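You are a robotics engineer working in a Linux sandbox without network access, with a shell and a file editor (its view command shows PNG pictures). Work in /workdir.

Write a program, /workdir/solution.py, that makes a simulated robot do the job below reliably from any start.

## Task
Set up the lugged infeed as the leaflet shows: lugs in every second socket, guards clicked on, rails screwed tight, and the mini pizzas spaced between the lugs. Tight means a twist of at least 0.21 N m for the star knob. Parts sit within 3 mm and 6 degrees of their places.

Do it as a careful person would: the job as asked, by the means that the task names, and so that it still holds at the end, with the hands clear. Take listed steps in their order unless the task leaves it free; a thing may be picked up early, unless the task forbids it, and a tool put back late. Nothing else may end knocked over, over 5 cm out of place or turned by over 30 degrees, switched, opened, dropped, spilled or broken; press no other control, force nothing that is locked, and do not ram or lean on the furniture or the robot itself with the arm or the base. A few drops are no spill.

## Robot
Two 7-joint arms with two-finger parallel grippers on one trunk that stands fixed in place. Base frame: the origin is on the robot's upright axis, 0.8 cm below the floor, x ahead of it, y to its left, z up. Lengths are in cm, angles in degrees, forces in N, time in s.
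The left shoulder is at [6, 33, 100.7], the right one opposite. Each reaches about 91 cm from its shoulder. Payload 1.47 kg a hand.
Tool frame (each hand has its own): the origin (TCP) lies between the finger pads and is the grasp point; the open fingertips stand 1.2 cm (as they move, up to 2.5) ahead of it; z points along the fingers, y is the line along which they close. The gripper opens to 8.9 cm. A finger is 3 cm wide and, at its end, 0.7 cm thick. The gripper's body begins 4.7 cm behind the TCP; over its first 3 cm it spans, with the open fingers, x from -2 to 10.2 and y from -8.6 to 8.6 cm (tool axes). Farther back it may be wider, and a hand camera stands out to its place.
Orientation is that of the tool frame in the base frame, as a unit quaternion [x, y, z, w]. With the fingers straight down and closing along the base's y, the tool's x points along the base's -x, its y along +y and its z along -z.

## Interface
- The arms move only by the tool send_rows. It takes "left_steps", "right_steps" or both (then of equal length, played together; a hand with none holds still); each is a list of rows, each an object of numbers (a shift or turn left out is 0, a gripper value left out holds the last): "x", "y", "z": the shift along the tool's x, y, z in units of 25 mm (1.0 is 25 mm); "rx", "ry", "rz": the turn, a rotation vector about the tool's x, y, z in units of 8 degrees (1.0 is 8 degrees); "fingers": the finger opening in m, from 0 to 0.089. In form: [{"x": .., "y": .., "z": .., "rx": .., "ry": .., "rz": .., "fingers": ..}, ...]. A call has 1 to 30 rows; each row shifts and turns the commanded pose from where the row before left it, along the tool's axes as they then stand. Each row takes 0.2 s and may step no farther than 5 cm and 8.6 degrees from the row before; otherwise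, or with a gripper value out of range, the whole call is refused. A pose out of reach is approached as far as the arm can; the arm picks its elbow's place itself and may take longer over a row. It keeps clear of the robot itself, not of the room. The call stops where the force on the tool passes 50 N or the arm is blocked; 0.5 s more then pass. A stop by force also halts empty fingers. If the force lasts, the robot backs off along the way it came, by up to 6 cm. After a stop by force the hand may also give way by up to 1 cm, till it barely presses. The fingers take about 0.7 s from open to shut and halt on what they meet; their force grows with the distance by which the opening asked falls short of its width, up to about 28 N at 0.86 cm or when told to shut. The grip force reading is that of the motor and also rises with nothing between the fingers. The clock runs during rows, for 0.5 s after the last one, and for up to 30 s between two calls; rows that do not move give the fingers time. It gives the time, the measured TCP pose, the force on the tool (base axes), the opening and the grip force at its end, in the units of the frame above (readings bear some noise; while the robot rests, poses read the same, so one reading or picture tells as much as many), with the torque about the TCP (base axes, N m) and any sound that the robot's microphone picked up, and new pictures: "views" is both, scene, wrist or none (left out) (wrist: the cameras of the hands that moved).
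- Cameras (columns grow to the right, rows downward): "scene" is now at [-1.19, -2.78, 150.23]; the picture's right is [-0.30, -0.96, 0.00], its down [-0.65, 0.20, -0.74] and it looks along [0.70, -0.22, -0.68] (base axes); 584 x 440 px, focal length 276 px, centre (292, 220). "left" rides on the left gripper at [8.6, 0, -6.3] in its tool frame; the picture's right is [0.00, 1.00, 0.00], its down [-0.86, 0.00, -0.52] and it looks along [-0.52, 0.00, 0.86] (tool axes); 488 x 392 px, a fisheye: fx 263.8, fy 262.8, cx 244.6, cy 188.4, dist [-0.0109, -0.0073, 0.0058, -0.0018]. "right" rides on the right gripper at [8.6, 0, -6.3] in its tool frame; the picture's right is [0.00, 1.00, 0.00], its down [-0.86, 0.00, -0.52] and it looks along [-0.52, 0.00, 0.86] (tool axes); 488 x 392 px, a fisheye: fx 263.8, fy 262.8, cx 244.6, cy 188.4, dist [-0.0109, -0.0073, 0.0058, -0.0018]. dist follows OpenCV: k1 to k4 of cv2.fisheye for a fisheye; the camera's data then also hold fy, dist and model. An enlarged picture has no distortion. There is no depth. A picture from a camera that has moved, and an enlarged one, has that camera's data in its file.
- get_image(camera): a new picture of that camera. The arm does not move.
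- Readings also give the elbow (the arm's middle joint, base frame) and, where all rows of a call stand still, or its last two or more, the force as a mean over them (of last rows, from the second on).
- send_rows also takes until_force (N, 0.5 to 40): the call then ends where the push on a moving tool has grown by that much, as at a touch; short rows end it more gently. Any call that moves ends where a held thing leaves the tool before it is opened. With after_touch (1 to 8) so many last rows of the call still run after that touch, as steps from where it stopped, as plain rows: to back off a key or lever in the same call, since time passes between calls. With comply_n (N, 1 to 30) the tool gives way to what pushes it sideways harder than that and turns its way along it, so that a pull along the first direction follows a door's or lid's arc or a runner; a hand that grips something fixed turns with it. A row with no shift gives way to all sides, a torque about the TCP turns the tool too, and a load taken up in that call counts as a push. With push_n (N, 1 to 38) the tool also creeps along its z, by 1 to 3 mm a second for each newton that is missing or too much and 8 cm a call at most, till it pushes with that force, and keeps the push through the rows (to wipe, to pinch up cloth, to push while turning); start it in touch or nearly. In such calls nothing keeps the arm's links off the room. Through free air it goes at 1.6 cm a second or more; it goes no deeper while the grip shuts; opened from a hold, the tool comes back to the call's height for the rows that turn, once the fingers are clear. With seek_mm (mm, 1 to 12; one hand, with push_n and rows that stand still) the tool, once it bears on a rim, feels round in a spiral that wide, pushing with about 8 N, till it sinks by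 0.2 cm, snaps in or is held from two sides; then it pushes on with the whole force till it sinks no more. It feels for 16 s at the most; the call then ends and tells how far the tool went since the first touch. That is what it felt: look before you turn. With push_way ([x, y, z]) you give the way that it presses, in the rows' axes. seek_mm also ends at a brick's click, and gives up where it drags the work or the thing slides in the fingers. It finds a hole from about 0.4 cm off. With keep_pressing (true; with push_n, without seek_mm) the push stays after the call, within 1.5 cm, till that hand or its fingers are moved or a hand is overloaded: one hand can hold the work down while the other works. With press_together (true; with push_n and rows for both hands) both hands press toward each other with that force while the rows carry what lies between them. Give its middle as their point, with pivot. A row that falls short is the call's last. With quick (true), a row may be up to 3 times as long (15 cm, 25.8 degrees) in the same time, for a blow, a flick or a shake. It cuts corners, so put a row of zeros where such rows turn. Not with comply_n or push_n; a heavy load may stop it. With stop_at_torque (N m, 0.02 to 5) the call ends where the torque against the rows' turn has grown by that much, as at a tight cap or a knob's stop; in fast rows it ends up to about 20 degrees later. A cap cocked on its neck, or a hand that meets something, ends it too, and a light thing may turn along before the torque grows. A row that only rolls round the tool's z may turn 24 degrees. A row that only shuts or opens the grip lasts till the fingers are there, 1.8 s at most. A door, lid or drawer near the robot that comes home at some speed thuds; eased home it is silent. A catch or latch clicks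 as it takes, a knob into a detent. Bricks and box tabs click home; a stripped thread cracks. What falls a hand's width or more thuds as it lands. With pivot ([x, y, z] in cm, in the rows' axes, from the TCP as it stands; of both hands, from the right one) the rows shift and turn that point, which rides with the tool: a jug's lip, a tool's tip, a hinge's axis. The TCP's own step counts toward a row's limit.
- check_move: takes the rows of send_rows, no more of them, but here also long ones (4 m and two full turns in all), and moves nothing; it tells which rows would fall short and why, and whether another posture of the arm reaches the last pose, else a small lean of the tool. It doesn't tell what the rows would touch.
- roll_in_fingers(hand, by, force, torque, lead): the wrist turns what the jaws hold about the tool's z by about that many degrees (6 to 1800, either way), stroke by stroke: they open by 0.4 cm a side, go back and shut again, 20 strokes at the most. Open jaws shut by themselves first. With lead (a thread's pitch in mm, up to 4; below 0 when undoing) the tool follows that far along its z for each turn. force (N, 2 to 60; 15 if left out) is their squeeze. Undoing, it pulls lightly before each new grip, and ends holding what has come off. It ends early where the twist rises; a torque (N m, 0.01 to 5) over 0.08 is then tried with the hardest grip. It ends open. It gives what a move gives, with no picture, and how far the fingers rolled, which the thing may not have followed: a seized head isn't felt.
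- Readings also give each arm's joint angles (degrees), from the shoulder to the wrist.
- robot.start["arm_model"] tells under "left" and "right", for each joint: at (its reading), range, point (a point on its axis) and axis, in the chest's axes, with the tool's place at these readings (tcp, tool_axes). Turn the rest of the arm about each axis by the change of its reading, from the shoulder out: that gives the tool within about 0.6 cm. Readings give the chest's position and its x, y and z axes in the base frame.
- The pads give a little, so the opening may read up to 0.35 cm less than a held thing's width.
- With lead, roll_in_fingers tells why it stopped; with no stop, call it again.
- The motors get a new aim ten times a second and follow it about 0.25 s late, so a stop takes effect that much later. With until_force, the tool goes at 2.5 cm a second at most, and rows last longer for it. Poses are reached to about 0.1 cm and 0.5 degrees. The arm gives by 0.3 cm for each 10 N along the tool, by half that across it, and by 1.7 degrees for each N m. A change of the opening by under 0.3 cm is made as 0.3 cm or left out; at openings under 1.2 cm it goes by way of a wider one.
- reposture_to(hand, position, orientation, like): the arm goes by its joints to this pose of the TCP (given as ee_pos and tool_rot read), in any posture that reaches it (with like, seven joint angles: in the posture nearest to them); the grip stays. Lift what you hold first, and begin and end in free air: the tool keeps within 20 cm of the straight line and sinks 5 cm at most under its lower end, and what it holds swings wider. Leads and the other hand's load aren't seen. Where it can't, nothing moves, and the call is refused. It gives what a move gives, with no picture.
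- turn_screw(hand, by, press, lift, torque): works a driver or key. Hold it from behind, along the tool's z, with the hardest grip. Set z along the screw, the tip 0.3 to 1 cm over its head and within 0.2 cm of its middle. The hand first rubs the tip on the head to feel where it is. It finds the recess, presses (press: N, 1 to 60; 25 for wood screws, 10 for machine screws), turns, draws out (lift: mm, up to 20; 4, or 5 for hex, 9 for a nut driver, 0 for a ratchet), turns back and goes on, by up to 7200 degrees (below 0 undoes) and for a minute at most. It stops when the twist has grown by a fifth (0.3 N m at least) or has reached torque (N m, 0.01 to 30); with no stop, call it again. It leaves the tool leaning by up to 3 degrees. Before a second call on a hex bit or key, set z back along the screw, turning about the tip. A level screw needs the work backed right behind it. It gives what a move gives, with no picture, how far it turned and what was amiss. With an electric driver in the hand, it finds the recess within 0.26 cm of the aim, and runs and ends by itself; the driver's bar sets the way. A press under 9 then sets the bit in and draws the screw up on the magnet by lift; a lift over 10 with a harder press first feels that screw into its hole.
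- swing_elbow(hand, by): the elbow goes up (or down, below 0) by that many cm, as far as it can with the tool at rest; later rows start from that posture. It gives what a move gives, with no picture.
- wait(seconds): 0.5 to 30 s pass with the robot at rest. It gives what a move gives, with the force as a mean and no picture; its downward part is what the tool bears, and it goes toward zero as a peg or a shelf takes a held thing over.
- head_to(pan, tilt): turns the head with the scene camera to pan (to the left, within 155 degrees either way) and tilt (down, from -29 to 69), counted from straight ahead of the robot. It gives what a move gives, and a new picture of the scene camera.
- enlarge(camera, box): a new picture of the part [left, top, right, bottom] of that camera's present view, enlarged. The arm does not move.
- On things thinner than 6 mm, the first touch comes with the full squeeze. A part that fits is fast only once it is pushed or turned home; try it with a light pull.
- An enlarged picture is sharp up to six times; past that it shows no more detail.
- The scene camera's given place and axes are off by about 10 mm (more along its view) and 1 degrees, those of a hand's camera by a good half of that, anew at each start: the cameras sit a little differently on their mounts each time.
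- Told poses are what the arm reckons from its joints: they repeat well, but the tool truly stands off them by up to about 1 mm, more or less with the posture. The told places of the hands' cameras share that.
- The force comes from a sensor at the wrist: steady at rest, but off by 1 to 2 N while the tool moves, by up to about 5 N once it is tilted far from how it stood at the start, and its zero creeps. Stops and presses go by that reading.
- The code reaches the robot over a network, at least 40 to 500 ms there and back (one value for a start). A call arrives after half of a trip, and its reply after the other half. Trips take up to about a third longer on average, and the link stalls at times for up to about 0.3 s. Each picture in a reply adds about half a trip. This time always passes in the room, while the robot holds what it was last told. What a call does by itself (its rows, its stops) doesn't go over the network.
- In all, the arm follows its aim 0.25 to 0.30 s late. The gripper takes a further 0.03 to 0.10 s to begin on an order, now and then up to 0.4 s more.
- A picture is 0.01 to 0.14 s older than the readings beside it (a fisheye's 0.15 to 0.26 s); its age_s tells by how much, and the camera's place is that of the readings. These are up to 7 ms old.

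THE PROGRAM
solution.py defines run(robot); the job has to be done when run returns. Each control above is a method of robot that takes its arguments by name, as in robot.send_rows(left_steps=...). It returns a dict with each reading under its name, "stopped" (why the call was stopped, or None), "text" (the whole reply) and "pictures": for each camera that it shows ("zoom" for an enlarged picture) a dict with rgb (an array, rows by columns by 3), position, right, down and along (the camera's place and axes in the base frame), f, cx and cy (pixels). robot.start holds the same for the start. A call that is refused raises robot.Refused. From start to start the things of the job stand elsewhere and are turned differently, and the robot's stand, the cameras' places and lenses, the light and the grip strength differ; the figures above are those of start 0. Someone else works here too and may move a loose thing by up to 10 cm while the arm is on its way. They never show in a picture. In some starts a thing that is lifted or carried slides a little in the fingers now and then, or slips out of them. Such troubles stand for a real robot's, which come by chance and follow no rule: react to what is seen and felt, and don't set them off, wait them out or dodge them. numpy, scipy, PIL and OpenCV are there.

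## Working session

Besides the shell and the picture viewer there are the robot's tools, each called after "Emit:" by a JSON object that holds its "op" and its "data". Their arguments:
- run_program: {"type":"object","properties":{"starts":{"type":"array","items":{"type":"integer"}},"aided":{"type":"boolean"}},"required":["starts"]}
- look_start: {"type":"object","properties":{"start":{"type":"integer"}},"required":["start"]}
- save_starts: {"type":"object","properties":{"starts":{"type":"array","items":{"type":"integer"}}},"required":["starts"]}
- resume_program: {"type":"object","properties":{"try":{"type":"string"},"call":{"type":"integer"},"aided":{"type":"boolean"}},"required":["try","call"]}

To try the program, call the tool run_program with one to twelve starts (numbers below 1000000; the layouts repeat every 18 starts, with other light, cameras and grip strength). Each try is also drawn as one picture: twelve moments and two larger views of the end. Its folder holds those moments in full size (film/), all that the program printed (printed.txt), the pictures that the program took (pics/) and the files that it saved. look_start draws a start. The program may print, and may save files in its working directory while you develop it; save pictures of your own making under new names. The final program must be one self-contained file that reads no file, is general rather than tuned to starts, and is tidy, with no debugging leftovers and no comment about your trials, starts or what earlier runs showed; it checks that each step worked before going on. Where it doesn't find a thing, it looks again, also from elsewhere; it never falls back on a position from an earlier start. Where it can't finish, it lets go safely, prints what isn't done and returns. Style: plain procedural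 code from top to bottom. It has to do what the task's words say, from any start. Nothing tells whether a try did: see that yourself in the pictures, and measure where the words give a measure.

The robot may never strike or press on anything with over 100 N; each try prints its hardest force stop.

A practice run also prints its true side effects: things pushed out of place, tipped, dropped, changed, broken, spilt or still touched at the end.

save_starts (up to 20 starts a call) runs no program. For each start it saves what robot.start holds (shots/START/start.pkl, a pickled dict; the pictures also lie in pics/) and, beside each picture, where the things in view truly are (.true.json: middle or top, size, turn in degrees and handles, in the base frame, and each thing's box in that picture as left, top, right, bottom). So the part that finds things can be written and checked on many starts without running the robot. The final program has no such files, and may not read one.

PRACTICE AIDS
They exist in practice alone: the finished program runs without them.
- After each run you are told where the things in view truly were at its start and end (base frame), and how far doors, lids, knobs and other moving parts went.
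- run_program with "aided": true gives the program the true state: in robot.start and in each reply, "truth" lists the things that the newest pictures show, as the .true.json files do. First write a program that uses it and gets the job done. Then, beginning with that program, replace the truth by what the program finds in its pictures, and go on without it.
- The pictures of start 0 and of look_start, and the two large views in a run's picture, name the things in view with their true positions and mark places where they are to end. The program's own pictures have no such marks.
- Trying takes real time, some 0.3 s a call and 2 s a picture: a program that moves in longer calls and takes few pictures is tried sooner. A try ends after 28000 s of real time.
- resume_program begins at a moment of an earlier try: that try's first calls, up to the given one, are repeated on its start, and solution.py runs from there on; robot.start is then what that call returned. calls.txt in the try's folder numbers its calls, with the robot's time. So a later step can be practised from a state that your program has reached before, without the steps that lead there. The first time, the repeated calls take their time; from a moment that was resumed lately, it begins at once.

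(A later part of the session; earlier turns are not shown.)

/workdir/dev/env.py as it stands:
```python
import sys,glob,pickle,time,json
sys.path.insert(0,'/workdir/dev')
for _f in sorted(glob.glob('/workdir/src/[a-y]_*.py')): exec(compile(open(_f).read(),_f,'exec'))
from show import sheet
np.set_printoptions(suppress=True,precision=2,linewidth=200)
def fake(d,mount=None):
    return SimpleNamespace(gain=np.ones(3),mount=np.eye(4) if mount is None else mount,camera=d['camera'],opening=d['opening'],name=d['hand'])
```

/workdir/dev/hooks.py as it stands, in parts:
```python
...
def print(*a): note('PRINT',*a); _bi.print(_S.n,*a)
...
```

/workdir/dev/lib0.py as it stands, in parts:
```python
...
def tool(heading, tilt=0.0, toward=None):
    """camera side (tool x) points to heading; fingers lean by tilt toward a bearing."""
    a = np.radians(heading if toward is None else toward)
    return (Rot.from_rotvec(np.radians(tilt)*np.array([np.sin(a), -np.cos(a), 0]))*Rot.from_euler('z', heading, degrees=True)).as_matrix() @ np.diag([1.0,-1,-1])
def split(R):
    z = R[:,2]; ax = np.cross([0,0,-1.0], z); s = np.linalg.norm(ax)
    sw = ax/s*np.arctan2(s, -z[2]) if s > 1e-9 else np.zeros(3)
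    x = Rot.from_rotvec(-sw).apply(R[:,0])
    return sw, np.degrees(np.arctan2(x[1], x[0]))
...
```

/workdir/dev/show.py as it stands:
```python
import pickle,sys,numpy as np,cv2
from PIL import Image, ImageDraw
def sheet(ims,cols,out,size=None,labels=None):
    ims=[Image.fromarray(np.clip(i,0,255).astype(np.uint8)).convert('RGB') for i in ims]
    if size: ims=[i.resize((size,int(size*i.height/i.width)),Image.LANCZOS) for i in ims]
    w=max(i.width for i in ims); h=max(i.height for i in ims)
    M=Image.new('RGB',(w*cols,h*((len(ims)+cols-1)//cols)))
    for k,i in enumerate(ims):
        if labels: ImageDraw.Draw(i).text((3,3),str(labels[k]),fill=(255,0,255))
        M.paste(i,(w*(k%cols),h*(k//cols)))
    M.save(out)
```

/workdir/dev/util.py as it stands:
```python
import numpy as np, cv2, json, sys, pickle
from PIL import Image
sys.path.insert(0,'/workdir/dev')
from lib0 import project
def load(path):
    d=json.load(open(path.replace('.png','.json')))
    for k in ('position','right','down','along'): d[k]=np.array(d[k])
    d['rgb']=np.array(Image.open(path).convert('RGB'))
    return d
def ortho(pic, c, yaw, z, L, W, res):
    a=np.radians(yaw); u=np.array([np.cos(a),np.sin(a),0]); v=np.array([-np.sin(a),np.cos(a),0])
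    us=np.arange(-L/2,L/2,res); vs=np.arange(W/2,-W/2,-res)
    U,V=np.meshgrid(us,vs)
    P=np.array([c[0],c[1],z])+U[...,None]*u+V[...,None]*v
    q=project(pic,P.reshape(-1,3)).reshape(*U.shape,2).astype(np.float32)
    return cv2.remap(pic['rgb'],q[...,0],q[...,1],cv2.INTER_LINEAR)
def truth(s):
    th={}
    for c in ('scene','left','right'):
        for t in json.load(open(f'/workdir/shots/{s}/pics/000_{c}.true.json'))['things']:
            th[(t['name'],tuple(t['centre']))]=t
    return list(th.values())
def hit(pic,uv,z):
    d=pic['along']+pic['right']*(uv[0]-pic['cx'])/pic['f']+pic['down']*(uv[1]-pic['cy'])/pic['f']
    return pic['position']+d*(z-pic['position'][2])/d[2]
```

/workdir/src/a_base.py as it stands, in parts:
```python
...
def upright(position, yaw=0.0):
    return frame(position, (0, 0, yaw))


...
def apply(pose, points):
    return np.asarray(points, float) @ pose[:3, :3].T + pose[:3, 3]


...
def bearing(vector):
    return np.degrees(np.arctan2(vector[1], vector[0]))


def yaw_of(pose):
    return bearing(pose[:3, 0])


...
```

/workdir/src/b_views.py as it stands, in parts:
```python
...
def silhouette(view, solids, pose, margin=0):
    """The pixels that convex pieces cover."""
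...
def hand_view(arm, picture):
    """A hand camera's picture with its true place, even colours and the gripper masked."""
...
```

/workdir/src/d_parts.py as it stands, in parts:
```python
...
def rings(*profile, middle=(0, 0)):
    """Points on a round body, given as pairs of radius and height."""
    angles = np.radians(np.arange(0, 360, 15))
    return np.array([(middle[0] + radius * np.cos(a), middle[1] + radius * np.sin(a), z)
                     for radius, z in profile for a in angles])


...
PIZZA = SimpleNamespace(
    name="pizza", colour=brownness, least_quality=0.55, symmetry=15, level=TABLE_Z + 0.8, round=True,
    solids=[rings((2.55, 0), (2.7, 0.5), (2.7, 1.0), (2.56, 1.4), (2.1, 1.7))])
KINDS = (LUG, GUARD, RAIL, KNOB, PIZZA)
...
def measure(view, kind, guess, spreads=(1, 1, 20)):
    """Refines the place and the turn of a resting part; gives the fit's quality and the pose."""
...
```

```bash
cd /workdir && python3 dev/layouts.py | sed 's/guards.*//' ; cat dev/e5.py | head -40
```

```text
0 bed [ 65.7 -17.6  79.5 -96.3] | rail [-26.2  18.4] 8 l 38 rail [20.9 18.9] 0 r 11 | studs [6, 0] farbar 0 
1 bed [ 66.9  -5.7  78.3 -90.8] | rail [-28.   16.9] -8 l 17 rail [27.1 19.1] 2 r 18 | studs [1, 0] farbar 0 
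2 bed [ 68.5  -0.3  78.  -87. ] | rail [-28.1  16.4] 9 l 14 rail [21.4 20.4] -1 r 36 | studs [0, 2] farbar 6 
3 bed [ 67.2 -11.9  78.  -96.4] | rail [-23.9  19. ] 5 l 42 rail [27.9 17.6] -7 r 10 | studs [10, 0] farbar 0 
4 bed [ 67.9  -4.   78.5 -90. ] | rail [-25.5  21.4] 0 l 32 rail [25.9 19.6] 4 r 24 | studs [2, 0] farbar 1 
5 bed [ 66.7   6.4  78.5 -88. ] | rail [-26.2  16.9] 7 l 12 rail [26.4 16.4] 0 r 18 | studs [0, 2] farbar 0 
6 bed [ 68.8  -7.2  78.1 -85.6] | rail [-23.3  18.8] 0 l 24 rail [23.8 18. ] -9 r 27 | studs [3, 0] farbar 1 
7 bed [ 65.7 -10.7  78.  -92.8] | rail [-28.3  18.7] -7 l 23 rail [22.9 17. ] 6 r 9 | studs [4, 0] farbar 0 
8 bed [ 66.9  -2.7  79.  -90.4] | rail [-29.1  17.3] 1 l 16 rail [17.6 20.9] -3 r 28 | studs [0, 0] farbar 1 
9 bed [ 68.3  -7.2  78.7 -94.7] | rail [-22.5  17. ] -7 l 29 rail [28.8 18. ] -3 r 15 | studs [8, 0] farbar 0 
10 bed [ 68.    1.6  79.7 -92. ] | rail [-25.4  20.2] -1 l 29 rail [27.1 20.7] -4 r 25 | studs [0, 0] farbar 4 
11 bed [ 66.6 -15.3  78.  -94.5] | rail [-23.3  19.7] -3 l 42 rail [22.2 18.4] 5 r 13 | studs [9, 0] farbar 0 
12 bed [ 66.2 -11.5  78.  -89.1] | rail [-21.4  18.1] -8 l 24 rail [25.7 17.5] 9 r 16 | studs [3, 0] farbar 0 
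13 bed [ 71.3  -5.5  78.1 -94.5] | rail [-26.4  13.8] -177 l 26 rail [27.8 18.6] 3 r 25 | studs [13, 1] farbar 7 
14 bed [ 75.7  -3.9  79.5 -86.8] | rail [-22.4  16.2] -9 l 38 rail [28.5 18.5] 1 r 99 | studs [16, 16] farbar 18 
15 bed [ 65.  -13.7  78.5 -94.3] | rail [-26.   17.6] 8 l 26 rail [23.1 21.2] 0 r 16 | studs [6, 0] farbar 0 
16 bed [ 67.4   0.6  79.6 -88.8] | rail [-26.8  17.5] -5 l 16 rail [23.4 17.6] -2 r 20 | studs [0, 0] farbar 4 
17 bed [  50.9  -41.5   78.1 -132.1] | rail [-25.2  16.4] 4 r 6 rail [21.  20.9] 2 r 0 | studs [0, 0] farbar 0 
32 bed [ 66.3 -14.4  78.2 -86.7] | rail [-22.4  16.1] -9 l 17 rail [28.5 18.3] 1 r 22 | studs [5, 0] farbar 0 
68 bed [  50.5  -49.2   78.1 -131.7] | rail [-22.4  16.1] -9 r 2 rail [28.6 18.2] 1 r 0 | studs [0, 0] farbar 0 
def railgrab(robot,h,c,yaw,t,side,w=2.6,off=0):
    Rr=Rot.from_euler('z',yaw,degrees=True).as_matrix()
    bar=np.array([c[0],c[1],74.8])+Rr@[off,1.95,0]
    R=tool(yaw+90+side*90,t,yaw+90); z=R[:,2]; a=np.radians(t)
    tip=bar+[0,0,(w/2+.7)*np.sin(a)+.12]
    tip+=Rr[:,1]*(0.75-tip[2]+74.8)*np.tan(a)
    p=tip-2.5*z
    mv(robot,h,p-8*z,R,fingers=w); mv(robot,h,p-1*z,R); mv(robot,h,p,R,until_force=5)
    snap(robot,h,[145,120,345,320])
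    q=p+z*0.6*np.tan(a)*.9
    S.r=robot.send_rows(**{h+'_steps':[dict(z=0.3*np.tan(a)*.9/2.5,fingers=(w-.6)/100),dict(x=0.0),dict(z=0.3*np.tan(a)*.9/2.5,fingers=(w-1.2)/100),dict(x=0.0)]})
    print(S.r[h+'_opening'],S.r[h+'_grip_force'],S.r[h+'_wrist_force'])
    grip(robot,h,0); snap(robot,h,[145,120,345,320]); tr(robot,'rail',bar,h)
    rel(robot,h,-3*z,step=.5); print(S.r[h+'_opening'],S.r[h+'_torque']); snap(robot,h,[145,120,345,320]); tr(robot,'rail',bar,h)
    rel(robot,h,[0,0,7],step=1.5); S.r=robot.wait(seconds=1); print(S.r[h+'_opening'],S.r[h+'_wrist_force'],S.r[h+'_torque']);tr(robot,'rail',bar,h)
def run(robot):
    np.set_printoptions(suppress=True)
    S.r = robot.start
    h='left'
    mv(robot,'right',[50,-45,100],tool(0))
    mv(robot,'left',[50,15,100],tool(0))
    G=np.array([53.6,5.3,76.8]); R=tool(83)
    mv(robot,h,G+[0,0,10],R,fingers=7); mv(robot,h,G+[0,0,1.0],R); grip(robot,h,0)
    rel(robot,h,[0,0,10])
    R=tool(H+90); T=B(-28.95,0,2.3+1.0)
    mv(robot,h,T+[0,0,4],R); rel(robot,h,[0,0,-2])
    rel(robot,h,[0,0,-2.5],step=.25,until_force=3); print(Binv(S.r[h+'_ee_pos']))
    for f in (15,22,28,33,38):
        S.r=robot.send_rows(left_steps=[dict(x=0.0)]*6,push_n=f); print(f,Binv(S.r[h+'_ee_pos']).round(2),S.r[h+'_wrist_force'],S.r['time'],extra(S.r))
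    print({k:v for k,v in S.r.items() if not k.startswith(('left','right','text','truth'))})
    rel(robot,h,[0,0,.1]); 
    grip(robot,h,6); rel(robot,h,[0,0,10]); tr(robot,'guard',T,h)
    mv(robot,'left',[60,20,100],tool(90))
    railgrab(robot,'right',[80.2,-40.2],-96,14,-1)
    mv(robot,'right',[55,-45,95],tool(-96)); tr(robot,'rail',[55,-45,95],'right')
    railgrab(robot,'left',[84.9,6.4],-88,38,1,off=-1)
    mv(robot,'left',[60,10,95],tool(92)); tr(robot,'rail',[60,10,95],'left'); snap(robot,'left',None)
```

```bash
cd /workdir && cat >> dev/env.py <<'EOF'
def views(run):
    f=open(f'/workdir/runs/{run}/views.pkl','rb'); V={}
    while True:
        try: d=pickle.load(f)
        except EOFError: return V
        V[d['n']]=d
def view_of(d):
    pic=dict(d['pic'],rgb=cv2.imdecode(d['pic']['rgb'],1))
    return hand_view(SimpleNamespace(gain=d['gain'],mount=d['mount'],camera=d['camera'],opening=d['opening']),pic)
def inspections(run,name):
    import re
    L=open(f'/workdir/runs/{run}/log.txt').read().splitlines()
    for i,l in enumerate(L):
        m=re.search(r'inspect \w+ '+name+r'\((\S+),(\S+),(\S+) y(\S+)',l)
        if m:
            t=re.search(r'true \[(.*)\]',L[i+3]) if i+3<len(L) else None
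            yield int(l[:4]),upright([float(m[k]) for k in (1,2,3)],float(m[4])),(np.array(t[1].split(),float) if t else None)
def drawn(v,kind,pose,col=(255,0,255)):
    im=np.clip(v.rgb,0,255).astype(np.uint8).copy(); im[v.hidden]=im[v.hidden]//2+np.uint8([0,40,40])
    cv2.drawContours(im,cv2.findContours(np.uint8(silhouette(v,kind.solids,pose)),cv2.RETR_LIST,cv2.CHAIN_APPROX_NONE)[0],-1,col,1); return im
EOF
cat > dev/t_insp.py <<'EOF'
exec(open('/workdir/dev/env.py').read())
kind={k.name:k for k in KINDS}[sys.argv[1]]; ims=[];lab=[];E=[]
for run in sys.argv[2:]:
    V=views(run)
    for n,g,t in inspections(run,kind.name):
        d=V[n]; v=view_of(d); q,p=measure(v,kind,d['bed']@g); e=(inv(d['bed'])@p)[:2,3]-(t[:2] if t is not None else g[:2,3])
        E.append([q,*e,g[2,3]]); ims.append(drawn(v,kind,p)); lab.append(f'{run[9:]}:{n} q{q:.2f} {e}')
E=np.array(E); ok=E[:,0]>.3; print(len(E),'q',np.percentile(E[:,0],[5,25,50]),'err',E[ok,1:3].mean(0),E[ok,1:3].std(0),np.abs(E[ok,1:3]).max(0))
o=np.argsort(E[:,0]-2*norm(E[:,1:3],axis=1))[:12]; sheet([ims[i] for i in o],4,'/workdir/dev/o.png',300,[lab[i] for i in o])
EOF
python3 dev/t_insp.py pizza 014_start0 014_start1 014_start17
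```

```text
36 q [0.64 0.73 0.79] err [ 0.06 -0.11] [0.16 0.1 ] [0.46 0.42]
```

View /workdir/dev/o.png

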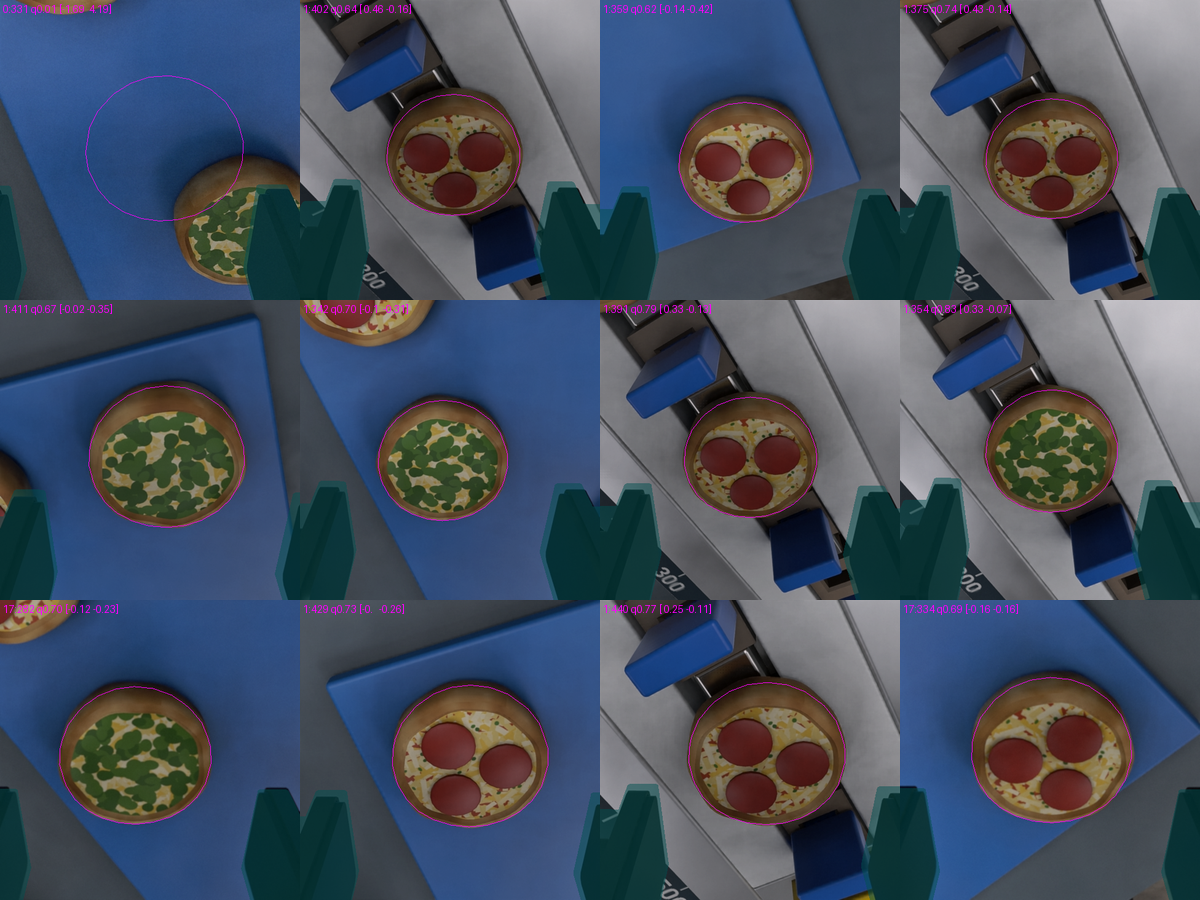

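```bash
cd /workdir && cat > dev/t_prof.py <<'EOF'
exec(open('/workdir/dev/env.py').read())
D=[]
for run in ('014_start0','014_start1','014_start17'):
    V=views(run)
    for n,g,t in inspections(run,'pizza'):
        if norm(t[:2]-g[:2,3])<1: D.append((view_of(V[n]),V[n]['bed'],g,t))
for prof in ([(2.55, 0), (2.7, 0.5), (2.7, 1.0), (2.56, 1.4), (2.1, 1.7)],
 [(2.7, 0), (2.7, 1.0), (2.56, 1.4), (2.1, 1.7)],
 [(2.7, 0), (2.7, 1.2), (2.6, 1.55), (2.3, 1.75)],
 [(2.7, 0), (2.7, 1.4), (2.55, 1.7)],
 [(2.75, 0), (2.72, 1.2), (2.6, 1.55), (2.3, 1.75)],
 [(2.75, 0), (2.7, 1.2), (2.55, 1.65), (2.3, 1.9)],
 [(2.8, 0), (2.7, 1.0), (2.56, 1.5), (2.3, 1.75)]):
    PIZZA.solids=[rings(*prof)]; E=[]
    for v,b,g,t in D:
        q,p=measure(v,PIZZA,b@g); e=p[:3,3]-apply(b,t); e[2]=0; E.append([q,*(e@v.tool[:3,:3])[:2],g[2,3]>0])
    E=np.array(E); print(prof); 
    for k in (0,1): F=E[E[:,3]==k]; print('   ',np.percentile(F[:,0],[5,50]),F[:,1:3].mean(0),F[:,1:3].std(0))
EOF
python3 dev/t_prof.py; python3 - <<'EOF'
exec(open('/workdir/dev/env.py').read())
V=views('014_start1'); 
for n in (354,359,402): print([t for t in V[n]['truth'] if 'pizza' in t['name']][0])
EOF
```

```text
[(2.55, 0), (2.7, 0.5), (2.7, 1.0), (2.56, 1.4), (2.1, 1.7)]
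    [0.66 0.74] [-0.18 -0.  ] [0.12 0.05]
    [0.73 0.82] [-0.18  0.02] [0.14 0.06]
[(2.7, 0), (2.7, 1.0), (2.56, 1.4), (2.1, 1.7)]
    [0.93 1.  ] [-0.18 -0.  ] [0.1  0.05]
    [0.84 0.95] [-0.2   0.02] [0.12 0.07]
[(2.7, 0), (2.7, 1.2), (2.6, 1.55), (2.3, 1.75)]
    [0.91 0.98] [-0.08 -0.  ] [0.1  0.06]
    [0.86 0.89] [-0.08  0.01] [0.11 0.06]
[(2.7, 0), (2.7, 1.4), (2.55, 1.7)]
    [0.85 0.91] [-0.03 -0.01] [0.1  0.06]
    [0.79 0.82] [-0.04  0.01] [0.11 0.06]
[(2.75, 0), (2.72, 1.2), (2.6, 1.55), (2.3, 1.75)]
    [0.89 0.94] [-0.11 -0.  ] [0.1  0.06]
    [0.81 0.85] [-0.11  0.01] [0.11 0.06]
[(2.75, 0), (2.7, 1.2), (2.55, 1.65), (2.3, 1.9)]
    [0.84 0.88] [-0.09 -0.01] [0.1  0.06]
    [0.74 0.8 ] [-0.09  0.01] [0.11 0.06]
[(2.8, 0), (2.7, 1.0), (2.56, 1.5), (2.3, 1.75)]
    [0.87 0.91] [-0.19 -0.  ] [0.1  0.06]
    [0.79 0.85] [-0.19  0.02] [0.11 0.07]
{'name': 'pepperoni mini pizza', 'centre': [67.2, 14.4, 79.5], 'size': [5.4, 5.4, 1.7], 'yaw': -18.0, 'tilt': 0, 'foot_top_z': [78.6, 80.3]}
{'name': 'pepperoni mini pizza', 'centre': [67.2, 14.4, 79.5], 'size': [5.4, 5.4, 1.7], 'yaw': -18.0, 'tilt': 0, 'foot_top_z': [78.6, 80.3]}
{'name': 'pepperoni mini pizza', 'centre': [67.2, 14.4, 79.5], 'size': [5.4, 5.4, 1.7], 'yaw': -18.0, 'tilt': 0, 'foot_top_z': [78.6, 80.3]}
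```

```bash
cd /workdir && cat >> dev/env.py <<'EOF'
def true_bed(V):
    b=V[max(V)]['bed']; P={}
    for d in V.values():
        for t in d['truth'] or []:
            l=apply(inv(b),t['centre'])
            if 'lug' in t['name'] and abs(l[1])<.5 and abs(l[2]-.9)<.4 and abs(l[0])<26: P[round(l[0]/5)*5]=t['centre']
    u=np.array(list(P)); A=np.linalg.lstsq(np.c_[np.ones(len(u)),u],np.array(list(P.values())),rcond=None)[0]
    return upright(A[0],bearing(A[1]))
EOF
cat > dev/t_prof.py <<'EOF'
exec(open('/workdir/dev/env.py').read())
D=[]
for r,run in enumerate(('014_start0','014_start1','014_start17','014_start5')):
    V=views(run); B=true_bed(V); print(run,B[:3,3],round(yaw_of(B),2),{d['hand']:(apply(inv(B),d['bed'][:3,3]),round(yaw_of(d['bed'])-yaw_of(B),2)) for d in V.values()})
    for n,g,t in inspections(run,'pizza'):
        if norm(t[:2]-g[:2,3])<1 and (r<3 or n<335): D.append((view_of(V[n]),V[n]['bed'],g,apply(inv(B)@V[n]['bed'],t),r))
for prof in ([(2.7, 0), (2.7, 1.0), (2.56, 1.4), (2.1, 1.7)],
 [(2.7, 0.2), (2.7, 1.2), (2.56, 1.6), (2.1, 1.9)],
 [(2.7, 0.15), (2.7, 1.2), (2.5, 1.7)],
 [(2.7, 0.1), (2.65, 1.2), (2.45, 1.7)]):
    PIZZA.solids=[rings(*prof)]; E=[]
    for v,b,g,t,r in D:
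        q,p=measure(v,PIZZA,b@g); e=p[:3,3]-apply(b,t); e[2]=0; E.append([q,*(e@v.tool[:3,:3])[:2],g[2,3]>0,r])
    E=np.array(E); print(prof); 
    for k in (0,1): F=E[E[:,3]==k]; print('   ',np.percentile(F[:,0],[5,50]),F[:,1:3].mean(0),F[:,1:3].std(0),[F[F[:,4]==r,1].round(2) for r in range(4)])
EOF
python3 dev/t_prof.py
```

```text
014_start0 [ 65.69 -17.68  80.4 ] -96.2 {'right': (array([-0.03,  0.01, -0.84]), np.float64(0.04)), 'left': (array([-0.12,  0.04, -1.06]), np.float64(0.14))}
014_start1 [66.96 -5.8  79.2 ] -90.57 {'right': (array([ 0.09, -0.11, -0.97]), np.float64(-0.07)), 'left': (array([-0.01, -0.05, -0.72]), np.float64(-0.2))}
014_start17 [ 50.75 -41.47  79.  ] -132.19 {'right': (array([-0.05,  0.03, -1.13]), np.float64(0.04))}
014_start5 [66.54  6.3  79.4 ] -88.28 {'right': (array([-0.  ,  0.05, -1.01]), np.float64(-0.0)), 'left': (array([-0.05,  0.03, -1.03]), np.float64(0.04))}
[(2.7, 0), (2.7, 1.0), (2.56, 1.4), (2.1, 1.7)]
    [0.95 1.  ] [-0.16 -0.01] [0.06 0.06] [array([-0.15, -0.03, -0.21, -0.14, -0.18, -0.08]), array([-0.07, -0.19, -0.28, -0.19, -0.13]), array([-0.11, -0.26, -0.18, -0.15, -0.21]), array([-0.16, -0.23])]
    [0.85 0.95] [-0.16  0.05] [0.07 0.08] [array([-0.18, -0.09, -0.17, -0.16, -0.08]), array([-0.06, -0.21, -0.12, -0.29, -0.11, -0.21, -0.34, -0.09, -0.14]), array([-0.15, -0.18, -0.13, -0.17, -0.15]), array([-0.18, -0.06])]
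[(2.7, 0.2), (2.7, 1.2), (2.56, 1.6), (2.1, 1.9)]
    [0.97 0.99] [-0.03 -0.01] [0.05 0.06] [array([-0.03,  0.1 , -0.06,  0.  , -0.05,  0.05]), array([ 0.01, -0.05, -0.11, -0.06,  0.01]), array([ 0.03, -0.1 , -0.03, -0.01, -0.05]), array([-0.03, -0.1 ])]
    [0.9  0.93] [-0.01  0.04] [0.06 0.07] [array([-0.06,  0.05, -0.03, -0.03,  0.05]), array([ 0.02, -0.07,  0.03, -0.12,  0.03, -0.05, -0.15,  0.05,  0.04]), array([-0.01, -0.03,  0.01, -0.02,  0.  ]), array([-0.06,  0.09])]
[(2.7, 0.15), (2.7, 1.2), (2.5, 1.7)]
    [0.95 0.97] [-0.02 -0.01] [0.05 0.06] [array([-0.03,  0.1 , -0.06,  0.  , -0.05,  0.05]), array([ 0.  , -0.05, -0.11, -0.06,  0.01]), array([ 0.04, -0.1 , -0.03, -0.01, -0.05]), array([-0.02, -0.1 ])]
    [0.88 0.91] [-0.01  0.04] [0.06 0.07] [array([-0.06,  0.05, -0.02, -0.03,  0.06]), array([ 0.01, -0.06,  0.04, -0.11,  0.04, -0.04, -0.14,  0.05,  0.04]), array([-0.01, -0.01,  0.02, -0.03,  0.01]), array([-0.06,  0.09])]
[(2.7, 0.1), (2.65, 1.2), (2.45, 1.7)]
    [0.91 0.96] [-0.07 -0.01] [0.05 0.06] [array([-0.08,  0.06, -0.1 , -0.04, -0.09,  0.01]), array([-0.04, -0.09, -0.14, -0.1 , -0.03]), array([-0.01, -0.14, -0.07, -0.06, -0.09]), array([-0.07, -0.14])]
    [0.86 0.9 ] [-0.05  0.04] [0.06 0.07] [array([-0.1 ,  0.01, -0.06, -0.07,  0.02]), array([-0.02, -0.1 , -0.01, -0.15,  0.  , -0.08, -0.18,  0.01, -0.  ]), array([-0.06, -0.06, -0.03, -0.07, -0.03]), array([-0.1 ,  0.04])]
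```

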